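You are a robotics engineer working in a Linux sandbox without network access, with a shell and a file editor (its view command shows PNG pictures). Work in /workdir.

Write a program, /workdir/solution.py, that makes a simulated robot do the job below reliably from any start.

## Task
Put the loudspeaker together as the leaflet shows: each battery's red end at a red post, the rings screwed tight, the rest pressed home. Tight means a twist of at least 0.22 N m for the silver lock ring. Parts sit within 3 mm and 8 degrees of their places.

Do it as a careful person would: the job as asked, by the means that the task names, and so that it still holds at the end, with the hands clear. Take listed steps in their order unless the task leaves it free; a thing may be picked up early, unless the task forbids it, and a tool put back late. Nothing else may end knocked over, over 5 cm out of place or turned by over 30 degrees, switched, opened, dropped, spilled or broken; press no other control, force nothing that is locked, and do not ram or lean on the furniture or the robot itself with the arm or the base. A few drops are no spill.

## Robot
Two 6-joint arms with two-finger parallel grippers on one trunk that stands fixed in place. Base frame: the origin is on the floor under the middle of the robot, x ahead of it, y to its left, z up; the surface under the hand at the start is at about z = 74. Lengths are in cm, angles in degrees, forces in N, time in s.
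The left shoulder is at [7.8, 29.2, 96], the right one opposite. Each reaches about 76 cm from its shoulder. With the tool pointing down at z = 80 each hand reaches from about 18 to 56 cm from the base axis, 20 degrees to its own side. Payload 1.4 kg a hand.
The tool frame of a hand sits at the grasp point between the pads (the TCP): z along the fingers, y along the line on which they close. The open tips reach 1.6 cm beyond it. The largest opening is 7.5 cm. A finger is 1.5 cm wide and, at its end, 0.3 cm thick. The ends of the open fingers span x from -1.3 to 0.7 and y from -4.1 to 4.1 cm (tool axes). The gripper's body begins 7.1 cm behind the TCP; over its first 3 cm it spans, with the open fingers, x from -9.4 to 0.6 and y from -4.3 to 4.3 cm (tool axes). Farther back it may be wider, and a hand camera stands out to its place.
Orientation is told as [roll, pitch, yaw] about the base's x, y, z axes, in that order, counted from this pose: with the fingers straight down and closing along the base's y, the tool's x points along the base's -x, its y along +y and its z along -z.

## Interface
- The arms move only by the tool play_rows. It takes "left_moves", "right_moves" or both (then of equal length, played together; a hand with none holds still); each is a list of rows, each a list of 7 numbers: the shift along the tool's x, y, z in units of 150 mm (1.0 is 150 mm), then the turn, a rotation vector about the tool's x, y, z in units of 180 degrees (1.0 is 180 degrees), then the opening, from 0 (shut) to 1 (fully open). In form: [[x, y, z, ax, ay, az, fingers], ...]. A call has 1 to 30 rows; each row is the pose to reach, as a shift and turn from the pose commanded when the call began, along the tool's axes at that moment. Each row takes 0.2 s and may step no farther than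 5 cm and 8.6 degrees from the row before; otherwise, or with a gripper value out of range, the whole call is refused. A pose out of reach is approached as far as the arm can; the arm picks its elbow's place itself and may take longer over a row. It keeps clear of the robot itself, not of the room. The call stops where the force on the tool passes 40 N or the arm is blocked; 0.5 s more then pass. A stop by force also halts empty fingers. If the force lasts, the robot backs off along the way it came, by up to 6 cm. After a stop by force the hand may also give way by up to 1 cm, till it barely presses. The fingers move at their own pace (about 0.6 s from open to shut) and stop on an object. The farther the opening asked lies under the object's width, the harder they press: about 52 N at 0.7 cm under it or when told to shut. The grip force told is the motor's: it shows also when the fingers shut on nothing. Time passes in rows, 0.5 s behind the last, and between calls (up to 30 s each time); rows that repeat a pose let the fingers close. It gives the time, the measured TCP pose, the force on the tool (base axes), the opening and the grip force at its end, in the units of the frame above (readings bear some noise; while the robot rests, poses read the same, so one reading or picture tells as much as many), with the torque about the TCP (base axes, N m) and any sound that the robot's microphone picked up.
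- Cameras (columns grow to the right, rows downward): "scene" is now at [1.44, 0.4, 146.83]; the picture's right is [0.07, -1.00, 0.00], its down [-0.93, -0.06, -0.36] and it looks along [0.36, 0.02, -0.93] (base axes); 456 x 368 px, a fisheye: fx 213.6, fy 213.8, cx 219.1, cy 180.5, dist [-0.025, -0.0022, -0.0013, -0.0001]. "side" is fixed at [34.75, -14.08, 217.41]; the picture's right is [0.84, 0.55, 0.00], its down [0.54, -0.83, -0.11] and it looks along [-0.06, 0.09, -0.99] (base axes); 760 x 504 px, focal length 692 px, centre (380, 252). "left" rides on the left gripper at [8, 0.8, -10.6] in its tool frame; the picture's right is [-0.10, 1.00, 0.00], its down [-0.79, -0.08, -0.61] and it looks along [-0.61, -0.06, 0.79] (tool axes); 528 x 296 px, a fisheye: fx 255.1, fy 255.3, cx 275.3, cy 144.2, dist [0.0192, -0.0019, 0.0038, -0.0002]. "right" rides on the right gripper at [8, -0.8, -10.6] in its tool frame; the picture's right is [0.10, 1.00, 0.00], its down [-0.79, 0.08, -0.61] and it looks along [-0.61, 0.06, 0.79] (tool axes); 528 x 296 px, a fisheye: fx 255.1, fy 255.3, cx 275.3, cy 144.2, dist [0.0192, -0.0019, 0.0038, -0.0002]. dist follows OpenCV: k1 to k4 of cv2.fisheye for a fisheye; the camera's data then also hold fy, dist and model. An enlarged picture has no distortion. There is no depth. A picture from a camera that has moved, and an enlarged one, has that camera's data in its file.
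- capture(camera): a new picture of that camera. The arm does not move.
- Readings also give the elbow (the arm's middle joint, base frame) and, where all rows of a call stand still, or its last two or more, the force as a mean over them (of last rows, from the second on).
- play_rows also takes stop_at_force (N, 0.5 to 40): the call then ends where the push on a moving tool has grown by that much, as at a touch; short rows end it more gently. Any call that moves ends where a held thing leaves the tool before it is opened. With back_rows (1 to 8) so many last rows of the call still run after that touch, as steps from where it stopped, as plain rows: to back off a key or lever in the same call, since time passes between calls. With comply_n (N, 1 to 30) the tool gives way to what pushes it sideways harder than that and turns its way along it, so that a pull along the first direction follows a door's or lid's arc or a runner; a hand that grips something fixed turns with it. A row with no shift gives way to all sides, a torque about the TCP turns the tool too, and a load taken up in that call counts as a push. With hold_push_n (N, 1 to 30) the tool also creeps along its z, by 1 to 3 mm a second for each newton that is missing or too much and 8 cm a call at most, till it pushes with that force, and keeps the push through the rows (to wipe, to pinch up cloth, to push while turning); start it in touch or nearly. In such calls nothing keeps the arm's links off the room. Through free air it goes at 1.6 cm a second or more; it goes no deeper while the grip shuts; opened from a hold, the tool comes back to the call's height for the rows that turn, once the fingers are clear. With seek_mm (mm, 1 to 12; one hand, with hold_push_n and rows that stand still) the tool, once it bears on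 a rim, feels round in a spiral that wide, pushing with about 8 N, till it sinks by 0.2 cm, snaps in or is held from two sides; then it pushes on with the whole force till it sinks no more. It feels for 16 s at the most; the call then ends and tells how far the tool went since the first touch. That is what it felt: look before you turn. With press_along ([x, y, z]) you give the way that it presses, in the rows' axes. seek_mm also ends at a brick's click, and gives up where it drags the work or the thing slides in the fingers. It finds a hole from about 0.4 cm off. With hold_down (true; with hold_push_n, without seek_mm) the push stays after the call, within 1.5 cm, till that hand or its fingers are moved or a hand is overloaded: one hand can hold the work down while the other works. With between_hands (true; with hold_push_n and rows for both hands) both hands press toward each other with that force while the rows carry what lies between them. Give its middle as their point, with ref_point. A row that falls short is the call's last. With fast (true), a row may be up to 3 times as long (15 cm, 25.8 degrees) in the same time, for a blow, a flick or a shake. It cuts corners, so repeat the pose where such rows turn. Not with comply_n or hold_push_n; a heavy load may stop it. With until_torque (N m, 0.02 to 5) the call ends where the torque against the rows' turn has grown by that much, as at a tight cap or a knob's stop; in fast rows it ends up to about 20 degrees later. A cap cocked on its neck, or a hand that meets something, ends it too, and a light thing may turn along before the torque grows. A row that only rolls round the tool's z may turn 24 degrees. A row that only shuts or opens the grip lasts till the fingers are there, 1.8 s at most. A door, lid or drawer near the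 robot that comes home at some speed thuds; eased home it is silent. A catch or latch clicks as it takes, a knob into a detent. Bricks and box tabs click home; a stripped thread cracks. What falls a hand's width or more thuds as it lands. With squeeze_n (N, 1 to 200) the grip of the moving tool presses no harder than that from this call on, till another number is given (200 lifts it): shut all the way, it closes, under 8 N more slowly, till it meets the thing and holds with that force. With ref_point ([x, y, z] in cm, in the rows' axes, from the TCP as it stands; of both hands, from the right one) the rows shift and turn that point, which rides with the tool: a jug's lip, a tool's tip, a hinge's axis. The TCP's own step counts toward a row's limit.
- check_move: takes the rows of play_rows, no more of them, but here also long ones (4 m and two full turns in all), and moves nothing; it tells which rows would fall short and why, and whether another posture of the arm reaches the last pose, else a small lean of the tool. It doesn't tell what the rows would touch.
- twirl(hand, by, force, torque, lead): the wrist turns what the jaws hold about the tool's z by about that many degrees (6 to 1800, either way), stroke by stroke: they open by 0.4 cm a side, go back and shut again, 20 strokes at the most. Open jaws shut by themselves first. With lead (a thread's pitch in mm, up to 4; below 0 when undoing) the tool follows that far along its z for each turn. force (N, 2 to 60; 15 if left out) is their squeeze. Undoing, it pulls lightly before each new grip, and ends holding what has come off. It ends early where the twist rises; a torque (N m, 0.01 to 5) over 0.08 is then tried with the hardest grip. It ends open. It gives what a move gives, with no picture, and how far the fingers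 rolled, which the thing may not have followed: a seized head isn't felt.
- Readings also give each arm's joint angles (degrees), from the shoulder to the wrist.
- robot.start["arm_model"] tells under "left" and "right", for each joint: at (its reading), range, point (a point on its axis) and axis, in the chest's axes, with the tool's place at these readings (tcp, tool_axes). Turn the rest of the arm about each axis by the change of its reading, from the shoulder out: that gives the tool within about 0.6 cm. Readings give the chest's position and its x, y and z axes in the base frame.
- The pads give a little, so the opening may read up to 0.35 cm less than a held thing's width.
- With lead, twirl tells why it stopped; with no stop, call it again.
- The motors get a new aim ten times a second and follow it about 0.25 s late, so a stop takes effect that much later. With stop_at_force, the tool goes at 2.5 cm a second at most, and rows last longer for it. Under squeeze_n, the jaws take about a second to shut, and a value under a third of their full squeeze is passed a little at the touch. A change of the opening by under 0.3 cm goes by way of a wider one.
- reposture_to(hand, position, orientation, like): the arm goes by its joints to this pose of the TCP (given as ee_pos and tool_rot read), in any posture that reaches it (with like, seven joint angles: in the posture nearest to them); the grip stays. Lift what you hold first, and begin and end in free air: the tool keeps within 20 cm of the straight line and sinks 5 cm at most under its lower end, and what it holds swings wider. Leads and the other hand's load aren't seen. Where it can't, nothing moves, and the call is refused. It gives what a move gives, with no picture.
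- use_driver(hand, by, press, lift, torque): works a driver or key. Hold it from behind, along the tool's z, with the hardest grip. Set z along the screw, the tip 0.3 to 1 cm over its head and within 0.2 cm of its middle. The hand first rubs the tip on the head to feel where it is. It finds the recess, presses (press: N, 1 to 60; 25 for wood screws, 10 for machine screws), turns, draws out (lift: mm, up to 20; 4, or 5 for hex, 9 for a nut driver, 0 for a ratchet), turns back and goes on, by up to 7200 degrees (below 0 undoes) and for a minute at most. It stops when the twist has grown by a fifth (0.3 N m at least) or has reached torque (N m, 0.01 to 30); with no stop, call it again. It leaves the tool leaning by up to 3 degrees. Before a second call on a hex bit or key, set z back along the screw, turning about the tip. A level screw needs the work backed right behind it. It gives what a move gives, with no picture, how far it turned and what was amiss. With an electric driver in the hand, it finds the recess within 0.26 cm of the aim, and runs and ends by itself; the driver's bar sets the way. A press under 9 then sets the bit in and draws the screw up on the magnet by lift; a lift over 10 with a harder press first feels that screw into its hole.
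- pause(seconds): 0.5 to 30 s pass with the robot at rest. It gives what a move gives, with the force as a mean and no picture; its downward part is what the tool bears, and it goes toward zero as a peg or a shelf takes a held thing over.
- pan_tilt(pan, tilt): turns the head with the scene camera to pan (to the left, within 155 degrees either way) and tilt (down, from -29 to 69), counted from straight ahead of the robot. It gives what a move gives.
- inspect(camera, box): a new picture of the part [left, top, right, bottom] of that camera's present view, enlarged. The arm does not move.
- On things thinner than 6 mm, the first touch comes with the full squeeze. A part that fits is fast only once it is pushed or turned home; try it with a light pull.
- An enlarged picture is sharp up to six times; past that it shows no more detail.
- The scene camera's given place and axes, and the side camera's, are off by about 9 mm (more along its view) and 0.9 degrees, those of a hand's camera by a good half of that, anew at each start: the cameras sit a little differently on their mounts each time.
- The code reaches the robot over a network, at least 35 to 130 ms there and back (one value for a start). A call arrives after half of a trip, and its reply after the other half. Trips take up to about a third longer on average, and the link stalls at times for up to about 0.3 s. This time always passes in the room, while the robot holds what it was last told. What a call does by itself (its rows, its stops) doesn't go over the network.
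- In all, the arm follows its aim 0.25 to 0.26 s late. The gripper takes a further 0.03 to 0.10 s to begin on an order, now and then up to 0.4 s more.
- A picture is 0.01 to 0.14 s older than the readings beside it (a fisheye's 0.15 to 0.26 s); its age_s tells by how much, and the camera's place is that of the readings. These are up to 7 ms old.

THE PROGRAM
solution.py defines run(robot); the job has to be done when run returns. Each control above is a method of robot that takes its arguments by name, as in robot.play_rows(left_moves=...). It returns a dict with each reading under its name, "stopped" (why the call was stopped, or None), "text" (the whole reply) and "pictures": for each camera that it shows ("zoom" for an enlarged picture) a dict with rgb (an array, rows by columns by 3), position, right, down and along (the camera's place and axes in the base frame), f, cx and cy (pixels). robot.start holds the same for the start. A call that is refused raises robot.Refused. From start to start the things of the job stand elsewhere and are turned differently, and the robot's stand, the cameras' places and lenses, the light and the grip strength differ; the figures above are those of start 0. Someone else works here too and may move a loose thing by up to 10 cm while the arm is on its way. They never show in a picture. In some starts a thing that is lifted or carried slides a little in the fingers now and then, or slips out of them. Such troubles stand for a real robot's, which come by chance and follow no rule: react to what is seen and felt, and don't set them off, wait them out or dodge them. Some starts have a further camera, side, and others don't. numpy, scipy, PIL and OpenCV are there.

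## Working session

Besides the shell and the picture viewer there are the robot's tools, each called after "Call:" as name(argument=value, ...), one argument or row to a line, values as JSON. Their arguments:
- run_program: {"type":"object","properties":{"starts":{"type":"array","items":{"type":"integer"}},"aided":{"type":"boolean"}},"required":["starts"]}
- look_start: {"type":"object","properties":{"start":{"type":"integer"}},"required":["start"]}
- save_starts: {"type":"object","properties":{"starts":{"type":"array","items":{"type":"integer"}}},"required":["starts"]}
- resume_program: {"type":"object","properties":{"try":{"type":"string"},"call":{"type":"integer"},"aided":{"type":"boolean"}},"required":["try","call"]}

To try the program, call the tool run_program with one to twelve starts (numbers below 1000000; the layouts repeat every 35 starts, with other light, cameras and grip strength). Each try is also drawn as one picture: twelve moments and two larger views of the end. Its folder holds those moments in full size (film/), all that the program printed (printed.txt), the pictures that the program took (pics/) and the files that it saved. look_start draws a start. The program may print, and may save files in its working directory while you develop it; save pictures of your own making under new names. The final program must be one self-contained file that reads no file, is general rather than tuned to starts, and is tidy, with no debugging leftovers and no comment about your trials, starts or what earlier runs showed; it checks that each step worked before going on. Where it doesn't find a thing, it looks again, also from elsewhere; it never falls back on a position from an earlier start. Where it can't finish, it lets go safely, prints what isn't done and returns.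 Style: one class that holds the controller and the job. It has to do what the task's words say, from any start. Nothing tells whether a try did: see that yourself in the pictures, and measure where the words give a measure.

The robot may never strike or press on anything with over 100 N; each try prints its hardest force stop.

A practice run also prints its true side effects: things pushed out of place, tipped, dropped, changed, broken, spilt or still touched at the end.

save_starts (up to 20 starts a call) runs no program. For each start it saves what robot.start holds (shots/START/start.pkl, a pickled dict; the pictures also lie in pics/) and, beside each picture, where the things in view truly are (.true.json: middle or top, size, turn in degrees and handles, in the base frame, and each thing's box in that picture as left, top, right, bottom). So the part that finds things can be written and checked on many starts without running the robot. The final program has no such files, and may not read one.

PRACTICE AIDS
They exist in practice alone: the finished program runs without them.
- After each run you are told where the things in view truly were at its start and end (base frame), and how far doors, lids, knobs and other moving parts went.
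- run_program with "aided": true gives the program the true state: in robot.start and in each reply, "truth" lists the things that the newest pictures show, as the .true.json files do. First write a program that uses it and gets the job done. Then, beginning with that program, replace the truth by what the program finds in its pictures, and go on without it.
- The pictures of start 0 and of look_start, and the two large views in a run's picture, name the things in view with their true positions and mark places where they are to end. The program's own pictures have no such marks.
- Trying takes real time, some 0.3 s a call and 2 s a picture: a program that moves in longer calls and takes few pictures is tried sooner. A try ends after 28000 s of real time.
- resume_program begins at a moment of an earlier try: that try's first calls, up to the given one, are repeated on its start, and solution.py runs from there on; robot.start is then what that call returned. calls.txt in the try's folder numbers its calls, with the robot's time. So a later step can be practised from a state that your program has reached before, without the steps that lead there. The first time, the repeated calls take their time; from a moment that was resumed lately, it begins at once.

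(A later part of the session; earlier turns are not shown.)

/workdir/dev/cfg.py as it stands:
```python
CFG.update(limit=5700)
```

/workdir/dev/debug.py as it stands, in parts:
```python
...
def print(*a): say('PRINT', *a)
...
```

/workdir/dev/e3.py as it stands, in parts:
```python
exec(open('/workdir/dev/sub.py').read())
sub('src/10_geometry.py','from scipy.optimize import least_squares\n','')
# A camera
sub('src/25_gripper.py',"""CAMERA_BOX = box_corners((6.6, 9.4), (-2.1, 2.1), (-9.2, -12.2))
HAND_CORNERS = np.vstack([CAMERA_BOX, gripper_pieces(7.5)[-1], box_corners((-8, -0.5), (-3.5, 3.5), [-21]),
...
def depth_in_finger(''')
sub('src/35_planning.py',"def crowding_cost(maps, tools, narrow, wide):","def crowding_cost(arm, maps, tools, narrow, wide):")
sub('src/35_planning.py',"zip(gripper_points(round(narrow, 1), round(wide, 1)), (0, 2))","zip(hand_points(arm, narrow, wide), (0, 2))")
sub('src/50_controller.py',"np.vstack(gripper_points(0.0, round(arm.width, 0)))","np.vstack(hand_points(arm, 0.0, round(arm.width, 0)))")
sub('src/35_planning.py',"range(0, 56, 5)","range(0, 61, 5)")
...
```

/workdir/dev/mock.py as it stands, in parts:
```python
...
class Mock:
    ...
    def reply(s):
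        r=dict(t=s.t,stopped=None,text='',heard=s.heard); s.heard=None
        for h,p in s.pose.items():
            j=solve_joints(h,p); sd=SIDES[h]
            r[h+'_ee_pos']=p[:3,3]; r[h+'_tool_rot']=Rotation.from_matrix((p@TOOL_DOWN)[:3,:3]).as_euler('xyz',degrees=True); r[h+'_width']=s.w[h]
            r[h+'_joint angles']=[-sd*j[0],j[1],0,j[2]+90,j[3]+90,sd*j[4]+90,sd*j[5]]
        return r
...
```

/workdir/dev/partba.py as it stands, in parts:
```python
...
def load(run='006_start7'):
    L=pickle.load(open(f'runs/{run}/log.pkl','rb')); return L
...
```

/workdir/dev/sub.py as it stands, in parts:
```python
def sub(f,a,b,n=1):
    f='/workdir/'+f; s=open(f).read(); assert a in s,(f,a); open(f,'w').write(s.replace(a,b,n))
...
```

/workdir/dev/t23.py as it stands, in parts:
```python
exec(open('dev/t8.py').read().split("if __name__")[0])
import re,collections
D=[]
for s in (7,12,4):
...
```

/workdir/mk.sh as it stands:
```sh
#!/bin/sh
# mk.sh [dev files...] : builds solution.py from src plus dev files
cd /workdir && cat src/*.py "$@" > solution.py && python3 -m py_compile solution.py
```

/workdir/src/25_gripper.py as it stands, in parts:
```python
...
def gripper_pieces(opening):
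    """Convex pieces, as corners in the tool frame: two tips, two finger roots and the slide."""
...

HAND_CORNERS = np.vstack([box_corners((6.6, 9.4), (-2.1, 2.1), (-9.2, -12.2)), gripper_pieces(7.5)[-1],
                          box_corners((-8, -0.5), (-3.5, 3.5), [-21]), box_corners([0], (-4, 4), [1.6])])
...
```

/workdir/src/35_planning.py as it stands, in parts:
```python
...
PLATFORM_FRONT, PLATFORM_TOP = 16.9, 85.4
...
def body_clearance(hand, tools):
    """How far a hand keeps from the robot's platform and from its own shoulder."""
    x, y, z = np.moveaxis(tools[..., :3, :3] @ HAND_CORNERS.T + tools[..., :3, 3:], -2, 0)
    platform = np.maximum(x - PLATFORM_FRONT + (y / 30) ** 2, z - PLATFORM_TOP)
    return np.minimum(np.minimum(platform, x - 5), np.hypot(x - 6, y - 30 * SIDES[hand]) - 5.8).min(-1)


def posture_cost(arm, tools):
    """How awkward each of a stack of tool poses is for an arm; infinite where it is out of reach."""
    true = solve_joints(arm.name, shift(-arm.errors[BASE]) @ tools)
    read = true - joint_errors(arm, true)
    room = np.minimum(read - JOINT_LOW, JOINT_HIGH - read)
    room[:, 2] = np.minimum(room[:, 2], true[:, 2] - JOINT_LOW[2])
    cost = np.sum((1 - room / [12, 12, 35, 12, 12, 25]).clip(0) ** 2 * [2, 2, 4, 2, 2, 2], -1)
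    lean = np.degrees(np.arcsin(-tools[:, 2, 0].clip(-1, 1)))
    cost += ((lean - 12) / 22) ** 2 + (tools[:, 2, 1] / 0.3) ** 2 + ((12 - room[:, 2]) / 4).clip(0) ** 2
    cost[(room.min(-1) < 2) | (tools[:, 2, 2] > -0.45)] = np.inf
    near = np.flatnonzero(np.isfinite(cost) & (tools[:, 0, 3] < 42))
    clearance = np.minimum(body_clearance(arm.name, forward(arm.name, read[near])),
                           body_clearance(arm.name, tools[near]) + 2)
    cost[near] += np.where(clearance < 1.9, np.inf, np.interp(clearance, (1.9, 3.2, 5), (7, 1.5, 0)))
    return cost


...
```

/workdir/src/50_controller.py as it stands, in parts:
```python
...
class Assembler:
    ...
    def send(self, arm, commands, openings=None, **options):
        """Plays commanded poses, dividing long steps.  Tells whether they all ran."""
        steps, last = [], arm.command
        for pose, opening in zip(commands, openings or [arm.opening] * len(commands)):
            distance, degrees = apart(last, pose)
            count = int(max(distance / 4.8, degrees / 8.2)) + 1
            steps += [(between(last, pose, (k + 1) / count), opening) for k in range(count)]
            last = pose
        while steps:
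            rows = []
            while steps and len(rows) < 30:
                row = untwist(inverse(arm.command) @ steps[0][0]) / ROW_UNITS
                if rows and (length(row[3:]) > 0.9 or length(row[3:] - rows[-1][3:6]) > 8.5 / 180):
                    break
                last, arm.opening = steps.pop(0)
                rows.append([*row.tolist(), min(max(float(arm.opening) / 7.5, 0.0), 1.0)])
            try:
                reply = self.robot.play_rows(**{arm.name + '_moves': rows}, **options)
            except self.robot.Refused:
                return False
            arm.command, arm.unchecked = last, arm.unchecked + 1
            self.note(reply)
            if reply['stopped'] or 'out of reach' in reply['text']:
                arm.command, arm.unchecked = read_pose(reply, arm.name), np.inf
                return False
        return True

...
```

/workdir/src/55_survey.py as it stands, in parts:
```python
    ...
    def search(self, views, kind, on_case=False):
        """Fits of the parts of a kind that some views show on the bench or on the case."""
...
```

View /workdir/v.png

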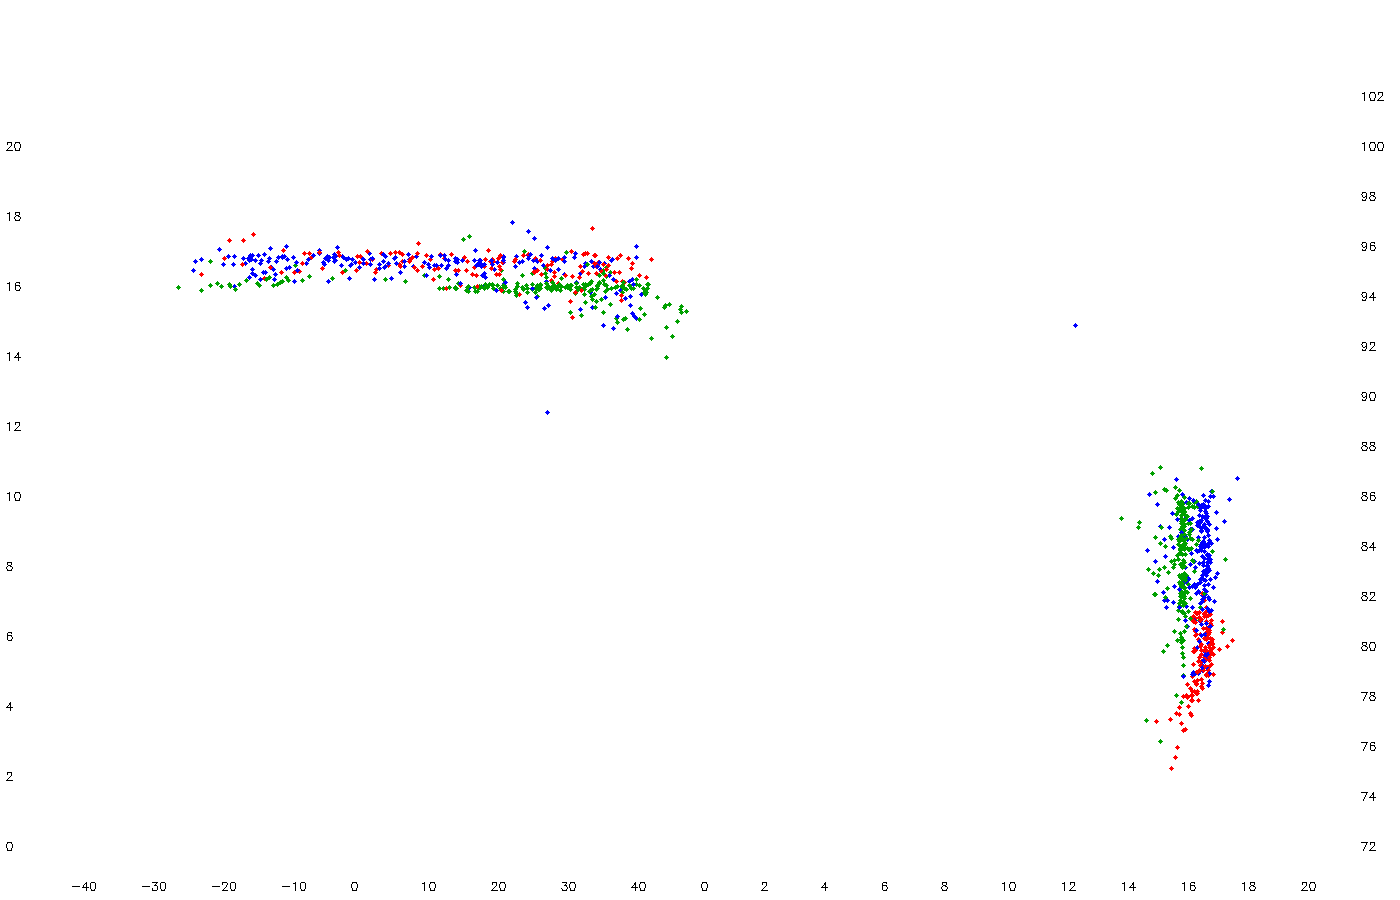

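```bash
cd /workdir && python3 - <<'E'
import pickle
D=[x for s in (7,12,4) for x in pickle.load(open(f'runs/022_start{s}/body.pkl','rb'))]
for t in sorted((x[3].split('(')[0] for x in D),key=len)[-3:]: print(t)
E
grep -h "out of reach" runs/0*/log.txt | sed 's/^\[[0-9 s]*\]//' | cut -c55-200 | grep -v "row [0-9]* (row" | head; sed -n 1,30p src/10_geometry.py; cat src/40_survey.py
```

```text
right hand would fall short: row 20, 21, 22, 23, 24, 25, 26, 27, 28, 29 
left hand would fall short: row 19, 20, 21, 22, 23, 24, 25, 26, 27, 28, 29 
left hand would fall short: row 18, 19, 20, 21, 22, 23, 24, 25, 26, 27, 28, 29 
"""Assembles the portable loudspeaker with two arms, guided by the head and hand cameras.

Lengths are in cm and angles in degrees.  A pose is a 4 x 4 matrix.
"""
from contextlib import suppress
from functools import lru_cache
from types import SimpleNamespace as Record

import cv2
import numpy as np
from scipy import ndimage
from scipy.spatial.transform import Rotation

X, Y, Z = np.eye(3)


# ---------------------------------------------------------------- poses

def turn(axis, degrees):
    """The pose that turns about an axis through the origin."""
    return twist(np.r_[0, 0, 0, unit(axis) * np.radians(degrees)])


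def twist(six):
    """The pose of a shift and a rotation vector (radians)."""
    pose = np.eye(4)
    pose[:3, :3] = cv2.Rodrigues(np.array(six[3:], float))[0]
    pose[:3, 3] = six[:3]
    return pose



# ---------------------------------------------------------------- recognising parts

HUES = {TEAL: (185, 22, 0.22), BLUE: (227, 16, 0.1), PURPLE: (265, 18, 0.22), RED: (2, 12, 0.38),
        ORANGE: (25, 11, 0.3), YELLOW: (48, 11, 0.42)}
CLEAREST_FIRST = 'baffle', 'battery', 'bumper', 'board', 'grille', 'woofer', 'ring', 'knob', 'tweeter', 'tube'
FLAT_KINDS = 'ring', 'grille'
PLATFORM = box_corners((5, PLATFORM_FRONT), (-44, 44), (80, PLATFORM_TOP))
STEP = 0.25
PLAN_GRID = np.stack(np.meshgrid(np.arange(12, 88, STEP), np.arange(-62, 62, STEP), [MAT + 0.4], indexing='ij'), -1)[:, :, 0]


def balance(view, case):
    """The gains that give the mat round the case its usual colour in a view."""
    spots = [(x, y, 0) for x in range(-14, 7) for y in range(-20, 21) if abs(x) > 4 or abs(y) > 13]
    pixels = project(view, apply(case, spots))[None]
    colours = sample(view.image, pixels)[sample(view.usable, pixels, 0) > 0.99]
    level = np.median(colours / colours.sum(1, keepdims=True), 0) * np.percentile(colours.sum(1), 70)
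    return (PALETTE[GROUND] / level).astype(np.float32)


def colour_maps(image, with_glare=True):
    """For each colour of the palette, where a balanced picture shows it."""
    hue, saturation, value = cv2.split(cv2.cvtColor(image, cv2.COLOR_RGB2HSV))
    maps = np.zeros((len(PALETTE),) + hue.shape, np.float32)
    for colour, (middle, half, least) in HUES.items():
        maps[colour] = (np.abs(wrap(hue - middle)) < half) & (saturation > least)
    glare = ((value - 225) / 25).clip(0, 0.7) * (saturation < 0.3)
    plain = 1 - maps.max(0) * (value > 50) * (saturation > 0.33)
    maps = np.maximum(maps, glare * with_glare)
    maps[DARK] = ((140 - value) / 40).clip(0, 1) * plain - (1 - plain) * (value > 110)
    maps[LIGHT], maps[METAL] = plain * (value / 80).clip(0, 1), plain
    return maps


def slide_colours(patch, maps, shape, pose, margin):
    """The share of a model's picture that has the right colour, for every shift of it."""
    half = shape.radius * patch.f / length(apply(pose, shape.middle) - patch.pose[:3, 3])
    steps = np.linspace(-half, half, 26)
    pixels = np.stack(np.meshgrid(steps, steps), -1).reshape(-1, 2) + project(patch, apply(pose, shape.middle))
    into = inverse(pose)
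    colours = cast(shape, apply(into, patch.pose[:3, 3]), sight_lines(patch, pixels) @ into[:3, :3].T)
    pixels, colours = pixels[colours != AIR], colours[colours != AIR]
    weights = np.where(colours == METAL, 0.3, 1) / np.sqrt(np.bincount(colours)[colours])
    return slide(maps, colours, pixels, weights / weights.sum(), margin)


def resting_poses(kind, step=None):
    """The ways in which a part can lie on a flat top, with its middle at the origin."""
    spec, shape = PARTS[kind], shape_of(kind)
    lies = [turn(X, tilt) for tilt in spec.rests] + [turn(Y, 90)] * (len(spec.spins) == 2)
    return [turn(Z, bearing) @ lie @ shift(-shape.middle) for lie in lies
            for bearing in range(0, 360 if abs(lie[2, 2]) < 0.99 else 360 // len(spec.spins),
                                 step or min(15, int(45 / shape.radius)))]


def nearest_rest(kind, pose):
    """The resting pose that is turned least from a pose."""
    return min(resting_poses(kind, 5), key=lambda rest: deviation(kind, rest, pose)[2])


def tilted(kind, pose, axis, degrees):
    return motion_about(apply(pose, shape_of(kind).middle), np.r_[0, 0, 0, unit(axis) * np.radians(degrees)]) @ pose


def leanings(kind, pose, degrees):
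    return [tilted(kind, pose, turn(Z, bearing)[:3, 0], degrees) for bearing in range(0, 360, 90)]


def turned_over(kind, pose):
    return tilted(kind, pose, pose[:3, 0], 180)


def grounded(kind, pose, heights, direction=-Z):
    """The pose moved along a direction as far as the part can go without sinking into a height map."""
    poses = np.array([shift(direction * distance) @ pose for distance in np.arange(7, -9, -0.04)])
    points = shape_of(kind).points
    return poses[(gaps(heights, poses, points[::len(points) // 600 + 1]) > -0.02).argmax()]


def on_even_ground(kind, pose, heights):
    specks = apply(pose, shape_of(kind).specks)
    return np.ptp(heights[cells_of(specks[:, None] + 0.7 * np.array([X, -X, Y, -Y]))]) < 0.3


def may_lean(kind, pose, heights):
    """A part may lean where the ground is uneven, unless it is small and stands on an end."""
    return not on_even_ground(kind, pose, heights) and (shape_of(kind).radius > 2.1 or abs(pose[2, 2]) < 0.8)


def lying_spread(kind, pose, heights, doubt):
    """The covariance of a resting part's pose: even ground fixes its height and its tilt."""
    tilt = 8 if may_lean(kind, pose, heights) else 1.5
    return covariance((doubt, doubt, 0.04) if on_even_ground(kind, pose, heights) else max(doubt, 0.5), (tilt, tilt, 5))


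def part_edges(kind, pose, others, backdrop=GROUND):
    """The edge source of a part at about this pose among other things."""
    shape, middle = shape_of(kind), apply(pose, shape_of(kind).middle)
    screens = [(shape_of(t.kind), inverse(pose) @ t.pose) for t in others
               if length(middle_of(t) - middle) < shape_of(t.kind).radius + shape.radius + 1]
    return edge_source([(shape, np.eye(4))], screens, backdrop)


def barred(things, origins, directions):
    """Which rays meet one of the things."""
    met = np.zeros(len(directions), bool)
    for thing in things:
        into = inverse(thing.pose)
        met |= cast(shape_of(thing.kind), apply(into, origins), directions @ into[:3, :3].T) != AIR
    return met


def covered(view, things, depth):
    """Where in a view the robot's platform stands in the way, or one of the things nearer than `depth`."""
    rows, columns = view.usable.shape
    grid = np.stack(np.meshgrid(np.arange(4, columns, 8), np.arange(4, rows, 8)), -1)
    eye, lines = view.pose[:3, 3], sight_lines(view, grid.reshape(-1, 2))
    distance = (PLATFORM_TOP - eye[2]) / np.minimum(lines[:, 2], -1e-3)
    hidden = (distance > 0) & (eye[0] + distance * lines[:, 0] < PLATFORM_FRONT + 0.3)
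    hidden |= barred(things, eye + depth * lines, -lines)
    hidden = ndimage.binary_dilation(hidden.reshape(grid.shape[:2]))
    return cv2.resize(hidden.astype(np.float32), (columns, rows))


def evidence(view, kind, pose, others):
    """The length of edge that speaks for a pose at close sight, less what speaks against it."""
    fit = fit_pose(view, part_edges(kind, pose, others), pose, covariance(0.05, 0.5), 0.05, shape_of(kind).middle)
    return (fit.support - 0.25) * fit.length - 6 * oddness(kind, pose)


def bumper_reversed(view, pose):
    """Tells whether a bumper's slot, and the seam near its closed end, show it to lie the other way round."""
    eye = apply(inverse(pose), view.pose[:3, 3])
    end = 3.2 * (eye[2] > 1.6)

    def colours(points, first, last):
        pixels = project(view, apply(pose, np.linspace(points + first * X, points + last * X, 40, axis=1)))
        seen = sample(view.usable, pixels, 0)[..., None] > 0.99
        return np.where(seen, sample(contrast_image(view, 0.75), pixels), np.nan).mean(1)

    def seam(height):
        grey = colours(np.outer(height + np.arange(-0.27, 0.28, 0.02), Z) + 0.8 * np.sign(eye[1]) * Y, -2.2, 2.2).mean(1)
        return (np.minimum(grey[:-10], grey[10:]) - grey[5:-5]).max().clip(0, 0.12)

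    across = np.outer(np.arange(-0.4, 0.41, 0.04), Y) + end * Z
    middle, rims = colours(across, -1.5, 1.5), [colours(across, 2.1 * side, 2.5 * side) for side in (1, -1)]
    slot = np.linalg.norm(middle - np.array(rims), axis=2).min(0).max()
    by_slot = np.clip((slot - 0.35) / 0.1, -2, 4) * (1 if end else -1) * (abs(unit(eye - end * Z)[2]) > 0.25)
    by_seam = (seam(0.5) - seam(2.7)) / 0.04 * (abs(unit(eye)[1]) > 0.2)
    return np.nansum([by_slot, by_seam]) > 1


def hardly_seen(kind, fit):
    return fit.length < 1.8 * shape_of(kind).radius


def judged(view, kind, fit):
    """A fit whose merit also counts the share of the right colours and how much of the part is in sight."""
    shape = shape_of(kind)
    patch = look_at(view, apply(fit.pose, shape.middle), shape.radius + 0.3, shape.radius / 30)
    maps = np.where(patch.usable > 0.99, colour_maps(patch.image), 0.5)
    fit.colour = float(slide_colours(patch, maps, shape, fit.pose, 0)[0, 0])
    fit.merit += 0.5 * (fit.colour - 1) - 0.3 * max(0.0, 0.6 - fit.share)
    fit.merit -= 0.3 * max(0.0, 1 - fit.length / min(5 * shape.radius, 15))
    return fit


def likely_poses(view, kind, poses, doubt, others, count):
    """The few unlike poses that match a picture best, each swung about the camera by up to `doubt` cm."""
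    shape, eye = shape_of(kind), view.pose[:3, 3]
    step = 0.06 + shape.radius / 80
    patch = look_at(view, apply(poses[0], shape.middle), shape.radius + doubt + 1, step)
    edges, margin = edge_maps(patch), int(doubt / step)
    colours = np.where(patch.usable > 0.99, colour_maps(patch.image), np.float32(0.3))
    found = []
    for pose in poses:
        scores = slide_edges(patch, edges, moved_edges(part_edges(kind, pose, others), pose, eye), margin)
        scores += 0.3 * slide_colours(patch, colours, shape, pose, margin)
        row, column = np.unravel_index(scores.argmax(), scores.shape)
        line = sight_lines(patch, patch.centre + [column - margin, row - margin])
        found.append((scores.max(), shift(eye) @ swing(patch.pose[:3, 2], line) @ shift(-eye) @ pose))
    kept = []
    for _, pose in sorted(found, key=lambda item: -item[0]):
        new_rest = all(abs(pose[2, 2] - other[2, 2]) > 0.2 for other in kept)
        if new_rest or (len(kept) < count and all(apart(pose, other)[1] > 25 for other in kept)):
            kept.append(pose)
    return kept


def oddness(kind, pose):
    """What it counts against a pose that the part is not in its usual attitude."""
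    degrees = abs(angle(pose[:3, 2], Z) - PARTS[kind].rests[0])
    return 0.05 * round(degrees / 100 + 0.1) + 0.15 * (kind in FLAT_KINDS and 40 < degrees < 140)


def recognise(view, kind, point, doubt, heights, others):
    """The best fit of a part that rests somewhere near a point."""
    shape, sight = shape_of(kind), unit(point - view.pose[:3, 3])

    def refined(pose, tilt, enough=0.0):
        pose, spread = grounded(kind, pose, heights, sight), covariance(0.4, (tilt, tilt, 8))
        fit = best_fit(view, part_edges(kind, pose, others), [pose], spread, 0.25, shape.middle, pose, enough)
        fit.pose, fit.tilt = grounded(kind, fit.pose, heights, sight), tilt
        fit.merit -= oddness(kind, fit.pose)
        return judged(view, kind, fit)

    poses = [shift(point) @ pose for pose in resting_poses(kind)]
    fits = [refined(pose, 1.5) for pose in likely_poses(view, kind, poses, doubt, others, 3)]
    for fit in sorted(fits, key=lambda fit: -fit.merit)[:2]:
        if fit.merit > 0.25 and may_lean(kind, fit.pose, heights):
            leaning = likely_poses(view, kind, leanings(kind, fit.pose, min(20, 70 / shape.radius)), 0.6, others, 2)
            fits += [refined(pose, 10) for pose in [fit.pose, *leaning]]
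    fits += [refined(fit.pose, fit.tilt, 0.85) for fit in sorted(fits, key=lambda fit: -fit.merit)[:2] if fit.merit > 0.45]
    return max(fits, key=lambda fit: fit.merit)


def inset(view, point):
    """How far a point lies inside a picture, in pixels."""
    pixel = project(view, point)
    return np.minimum(pixel, np.array(view.usable.shape[::-1]) - pixel).min(-1)


def plan_view(views):
    """The bench as seen from straight above, and where it is in view."""
    image, best = np.zeros(PLAN_GRID.shape, np.float32), np.zeros(PLAN_GRID.shape[:2])
    for view in views:
        pixels = project(view, PLAN_GRID)
        merit = inset(view, PLAN_GRID) * (sample(view.usable, pixels, 0) > 0.99)
        image[merit > best] = sample(cv2.GaussianBlur(view.image, (0, 0), 0.8), pixels)[merit > best]
        best = np.maximum(best, merit)
    return image, best > 0


def peaks(values, radius, count):
    """The points of the plan view at which values form the clearest spots of about this radius."""
    sigma = 0.6 * radius / STEP
    xx, yy, xy = (ndimage.gaussian_filter(values.astype(np.float32), sigma, order) for order in ((2, 0), (0, 2), (1, 1)))
    spots = -(xx + yy) / 2 - 0.9 * np.hypot((xx - yy) / 2, xy)
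    tops = np.argwhere((spots == ndimage.maximum_filter(spots, int(3 * sigma))) & (spots > 0.03 * spots.max()))
    return [PLAN_GRID[tuple(top)] for top in tops[np.argsort(-spots[tuple(tops.T)])][:count]]


def likely_places(views, kind, allowed):
    """Where the part's colours show, or for a colourless part, where there are curved edges."""
    image, seen = plan_view(views)
    marks = PARTS[kind].marks
    if marks:
        values = sum(colour_maps(image, False)[mark].clip(0) * (0.3 if mark == DARK else 1) for mark in marks)
        values = ndimage.median_filter(values, min(9, int(0.55 * shape_of(kind).radius / STEP)))
    else:
        values = np.sqrt(cv2.cornerMinEigenVal(contrast_scale(image).mean(2), 5).clip(0))
        seen = ndimage.binary_erosion(seen, iterations=4)
    return peaks(values * seen * allowed, 0.7 * shape_of(kind).radius, 10)


def leaflet_foot(views, case):
    """The frame, x pointing away, of the dark line on which the leaflet leans behind the case."""
    grey = contrast_scale(plan_view(views)[0]).mean(2)
    ridge = np.minimum(np.roll(grey, 3, 0), np.roll(grey, -3, 0)) - grey
    yaws = np.arange(-15, 15.1, 0.5)
    lines = [case @ shift(x, 0, 0) @ turn(Z, yaw) for x in np.arange(10, 26, STEP) for yaw in yaws]

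    def darkness(lines, spots):
        points = np.array([apply(line, np.outer(spots, Y)) for line in lines])
        return sample(ridge, ((points - PLAN_GRID[0, 0]) / STEP)[..., 1::-1])

    strength = np.percentile(darkness(lines, np.arange(-12, 12.1)), 35, axis=1)
    near = (strength >= 0.6 * strength.max()).argmax()
    line = lines[near + strength[near:near + 3 * len(yaws)].argmax()]
    lines = [line @ shift(0, y, 0) for y in range(-14, 15)]
    return lines[darkness(lines, np.arange(-LEAFLET, LEAFLET)).clip(0, strength.max()).mean(1).argmax()]


def ground_map(case, leaflet):
    """Heights of the table and of what is fixed round the jig: mat, part stands, trays and leaflet."""
    cells = np.stack(np.meshgrid(*map(np.arange, MAP_SIZE), indexing='ij'), -1)
    points = np.dstack([(cells + 0.5) * CELL + MAP_CORNER, np.zeros(MAP_SIZE)])
    x, y, _ = np.moveaxis(apply(inverse(case), points), -1, 0)
    ground = np.full(MAP_SIZE, TABLE, np.float32)
    for (near, far), (inner, outer), top in FIXTURES:
        ground[(x > near) & (x < far) & (np.abs(y) >= inner) & (np.abs(y) < outer)] = MAT + top
    behind, aside, _ = np.moveaxis(apply(inverse(leaflet), points), -1, 0)
    return np.maximum(ground, (TABLE + (3 * behind + 1).clip(0, 30)) * (np.abs(aside) < LEAFLET + 1.5)).astype(np.float32)
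```

```bash
cd /workdir && python3 - <<'E'
exec(open('dev/sub.py').read())
sub('src/25_gripper.py',"gripper_pieces(7.5)[-1],","gripper_pieces(6.0)[-1],")
sub('src/35_planning.py',"np.maximum(x - PLATFORM_FRONT + (y / 30) ** 2, z - PLATFORM_TOP)","np.maximum(x - PLATFORM_FRONT, z - PLATFORM_TOP - 0.6)")
sub('src/35_planning.py',"tools[near]) + 2)","tools[near]) + 1)")
sub('src/35_planning.py',"np.where(clearance < 1.9, np.inf, np.interp(clearance, (1.9, 3.2, 5), (7, 1.5, 0)))","np.where(clearance < 0.8, np.inf, np.interp(clearance, (0.8, 2.4, 4.5), (9, 1.5, 0)))")
sub('src/50_controller.py',"""            if reply['stopped'] or 'out of reach' in reply['text']:
""","""            if reply['stopped'] or re.search(rf'out of reach[^(]* {len(rows)} \\(', reply['text']):
""")
sub('src/10_geometry.py',"from contextlib","import re\nfrom contextlib")
E
grep -h "out of reach" runs/0*/log.txt | sed 's/^\[[0-9 s]*\]//' | cut -c1-200 | sed 's/[0-9.]\+/N/g'| sort | uniq -c
./mk.sh dev/debug.py dev/cfg.py; export OMP_NUM_THREADS=1 OPENBLAS_NUM_THREADS=1; python3 dev/t20.py;  python3 dev/t8.py 021_start47 1 battery; python3 dev/t8.py 021_start42 9 grille
```

```text
      8   !! left hand out of reach, approached as far as the arm can: row N (row N: joint N at its end (N is at the shoulder); short by N cm and N degrees)
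      1   !! left hand out of reach, approached as far as the arm can: row N (row N: the arm can't take that pose from this posture; short by N cm and N degrees)
     18   !! left hand out of reach, approached as far as the arm can: row N (row N: the arm would meet the robot's body; short by N cm and N degrees)
      8   !! right hand out of reach, approached as far as the arm can: row N (row N: joint N at its end (N is at the shoulder); short by N cm and N degrees)
      8   !! right hand out of reach, approached as far as the arm can: row N (row N: the arm would meet the robot's body; short by N cm and N degrees)
021_start47 [21.74 -4.25 74.91] [47.15  4.35 75.1 ] [-0.8  -0.59 -0.01]
left errors [-0.2  0.1  0.2  3.4 -0.5 -0.9  0.   0.   0.2  0.4  0.4  0.1  1.5 -0.6  0.1]
  all 14820 reach 3097 limits [    0     0   790  3321     0 11460]
  free 383
    free w 1.8 clear 1.6 true 1.9 crowd 6.0 lean -17 roll 10 yaw 37 [-52.  46.   9. -48. -17.  89.]
    free w 1.8 clear 0.9 true 1.2 crowd 6.0 lean 41 roll -10 yaw -143 [-54.  44.   9. -48. -42. -88.]
    free w 1.8 clear -1.9 true -2.2 crowd 2.0 lean 6 roll -10 yaw 36 [-65.  30.  32. -74.   9. 102.]
    any w 1.8 clear 3.1 true 3.7 crowd inf lean -30 roll 30 yaw 37 [-44.  67. -16. -19. -30.  82.]
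    any w 1.8 clear 3.1 true 3.5 crowd inf lean -49 roll -20 yaw 36 [-37.  55.  21. -76. -56.  62.]
    any w 1.8 clear 3.1 true 3.6 crowd inf lean 35 roll -30 yaw -143 [-51.  64. -21. -15. -40. -91.]
right errors [ 0.1  0.6  0.5  4.  -1.3  2.6  0.   0.1  0.1  0.6  0.3 -0.   1.8 -0.6 -0.1]
  all 14820 reach 12403 limits [   5    0  368  830    0 1938]
  free 6904
    free w 6.5 clear 1.1 true 0.8 crowd 6.0 lean 50 roll -0 yaw 126 [ 40.  26.  47. -83.  51.  82.]
    free w 1.8 clear 1.0 true 1.9 crowd 6.0 lean -17 roll 10 yaw 37 [ 52.  45.   9. -45.  15. -15.]
    free w 6.5 clear -0.3 true -1.2 crowd 1.0 lean 18 roll -0 yaw 126 [ 60.  21.  41. -75.  18.  62.]
    any w 1.8 clear 2.8 true 3.7 crowd inf lean -30 roll 30 yaw 37 [ 46.  67. -20. -16.  31.   8.]
    any w 1.8 clear 1.9 true 2.6 crowd inf lean -30 roll 0 yaw 36 [ 54.  59. -12. -24.  10. -18.]
    any w 6.5 clear 1.2 true 0.5 crowd inf lean 50 roll -0 yaw 126 [ 39.  27.  47. -83.  52.  83.]
021_start42 [21.74 25.02 75.21] [44.34  1.18 75.1 ] [-0.38  0.    0.92]
left errors [ 0.6  0.5  0.7  6.8 -0.8  0.9  0.   0.1  0.6  0.9  0.3  0.1  5.6  1.2  0. ]
  all 4868 reach 1458 limits [ 598  170 2215   71    0 1687]
  free 291
    free w 4.7 clear 0.3 true 3.6 crowd 5.0 lean -31 roll 1 yaw -2 [-17.  34.  43. -54.  -6.  12.]
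    free w 4.7 clear -0.4 true 1.9 crowd 2.0 lean -27 roll -11 yaw 26 [  4.  26.  56. -66. -18.  14.]
    free w 4.7 clear -0.5 true 1.8 crowd 6.0 lean -28 roll 12 yaw -30 [-38.  34.  42. -54.   7.  11.]
    any w 4.7 clear 1.0 true 4.6 crowd inf lean -43 roll 1 yaw -2 [-15.  47.  32. -44.  -8.   9.]
    any w 4.7 clear -0.1 true 2.6 crowd inf lean -39 roll -11 yaw 26 [  5.  41.  44. -56. -20.   9.]
    any w 4.7 clear -0.2 true 1.4 crowd 1.0 lean -21 roll 8 yaw -20 [-32.  25.  50. -60.   4.  13.]
right errors [-0.1 -0.   0.3 -1.   0.2 -2.7  0.   0.3  0.3  0.4  0.1 -0.1  2.   0.8  0.2]
  all 4868 reach 1132 limits [   0    0 2930 2039    0 1762]
  free 270
    free w 4.7 clear 1.3 true 2.4 crowd 6.0 lean -27 roll 8 yaw -20 [ 63.  83. -65. -23.  27. -80.]
    free w 4.7 clear -0.3 true -0.3 crowd 1.0 lean 33 roll -8 yaw 160 [ 70.  72. -50. -30.  33.  92.]
    free w 4.7 clear -1.5 true 0.5 crowd 8.9 lean -26 roll 17 yaw -50 [  67.   54.   -0.  -81.   17. -113.]
    any w 4.7 clear 1.3 true 2.4 crowd inf lean -27 roll 8 yaw -20 [ 63.  84. -65. -23.  27. -80.]
    any w 4.7 clear 0.7 true 2.7 crowd inf lean -57 roll 12 yaw -30 [ 58.  88. -54. -41.  59. -82.]
    any w 4.7 clear -0.2 true 0.6 crowd inf lean 44 roll -8 yaw 160 [ 66.  79. -59. -24.  45.  98.]
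[21.74 -4.25 74.91] [47.15  4.35 75.1 ] 74.0
  left 13.2 lean -17 roll 10 yaw 37 rough 498 10.0 base [ 1.47 -0.55  0.06] e3 0.2
  right 16.4 lean -17 roll 10 yaw 37 rough 307 16.1 base [ 1.84 -0.56 -0.12] e3 0.5
[21.74 25.02 75.21] [44.34  1.18 75.1 ] 74.0
  left inf lean -23 roll 1 yaw -2 rough 0 inf base [5.64 1.18 0.04] e3 0.7
  right 11.6 lean -15 roll 8 yaw -20 rough 0 inf base [2.01 0.8  0.19] e3 0.3
```

```bash
cd /workdir && for d in runs/021_* runs/019_*; do grep "out of reach" $d/log.txt | head -3 | while read l; do n=$(echo "$l" | sed 's/^\[\([0-9]*\) .*/\1/'); echo "$d ${l:0:14} ${l:70:110}"; grep "^$n " $d/joints.txt | tr -s ' ' | cut -c1-220; done; done
```

```text
runs/021_start38 [110 284s]  !! n: row 1 (row 1: the arm can't take that pose from this posture; short by 0.0 cm and 3.0 degrees)
runs/021_start42 [795 1529s]  ! an: row 9 (row 9: the arm would meet the robot's body; short by 1.0 cm and 2.0 degrees)
795 l drive 14 from [ 40.02 -17.12 28.71 -21.07 0.52 -11.3 ] first [-4.36 -2.63 3.5 -4.04 0.62 1.71] aim [-41.11 -18.87 28.43 -35.51 1.66 12.65] got [-34.82 -15.29 23.13 -28.69 1.28 10.5 ] F [4. 2. 3.]
runs/021_start42 [805 1578s]  ! an: row 9 (row 9: the arm would meet the robot's body; short by 1.2 cm and 3.0 degrees)
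805 l drive 14 from [ 40.2 -16.13 29.37 -21.09 0.7 -11.7 ] first [-4.38 -2.77 3.44 -4.05 0.6 1.75] aim [-41.3 -19.92 27.79 -35.49 1.48 13.05] got [-34.12 -16.05 22.46 -28.52 0.88 10.2 ] F [4. 2. 2.]
runs/021_start42 [815 1625s]  ! an: row 9 (row 9: the arm would meet the robot's body; short by 1.3 cm and 3.0 degrees)
815 l drive 14 from [ 39.99 -16.15 29.44 -21.2 1. -11.5 ] first [-4.36 -2.78 3.44 -4.04 0.57 1.73] aim [-41.09 -19.91 27.73 -35.39 1.18 12.85] got [-33.69 -16.12 22.41 -28.3 0.7 10.1 ] F [2. 3. 3.]
runs/019_start12 [327 710s]  !! an: row 2 (row 2: the arm would meet the robot's body; short by 0.4 cm and 0.0 degrees)
327 r drive 6 from [ 68.66 67.81 -51.17 -34.07 30.59 66.2 ] first [-0.02 1.68 1.25 -1.14 -0.85 0.32] aim [-0.31 2.66 2.78 -3.4 -1.09 0.45] got [-0. 0.86 0.44 -0.75 -0.2 0.01] F [1. 2. 3.]
runs/019_start7 [610 1169s]  ! can: row 6 (row 6: joint 4 at its end (1 is at the shoulder); short by 0.2 cm and 3.0 degrees)
610 r drive 10 from [ 36.99 53.13 -30.5 -20.42 -3. 36.1 ] first [ 0.82 3.64 -4.94 4.12 -1.91 -0.83] aim [ 4.24 28.6 -47.18 35.24 -10.23 -4.09] got [ 2.49 13.32 -22.33 17.22 -5.81 -2. ] F [-2. -4. 0.]
runs/019_start7 [612 1171s]  ! can: row 2 (row 2: joint 4 at its end (1 is at the shoulder); short by 1.1 cm and 3.0 degrees)
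612 r drive 5 from [ 39.45 66.52 -52.91 -2.93 -8.88 34.1 ] first [-0.02 -1.62 -2.32 2.26 -0.06 -0.01] aim [ 0.36 1.87 -8.95 8.13 -0.06 -0.55] got [-0.06 -0.2 0.15 0.37 -0.12 -0. ] F [ 7. 5. -2.]
runs/019_start7 [614 1173s]  ! can: row 1 (row 1: joint 4 at its end (1 is at the shoulder); short by 0.9 cm and 0.0 degrees)
614 r drive 5 from [ 39.43 66.02 -52.08 -2.49 -9.19 34.1 ] first [-0.02 -1.64 -2.29 2.24 -0.06 -0.01] aim [ 0.35 1.73 -8.69 7.99 -0.06 -0.54] got [ 0.11 -2.86 1.48 -0.16 -0.03 0.01] F [9. 7. 0.]
```

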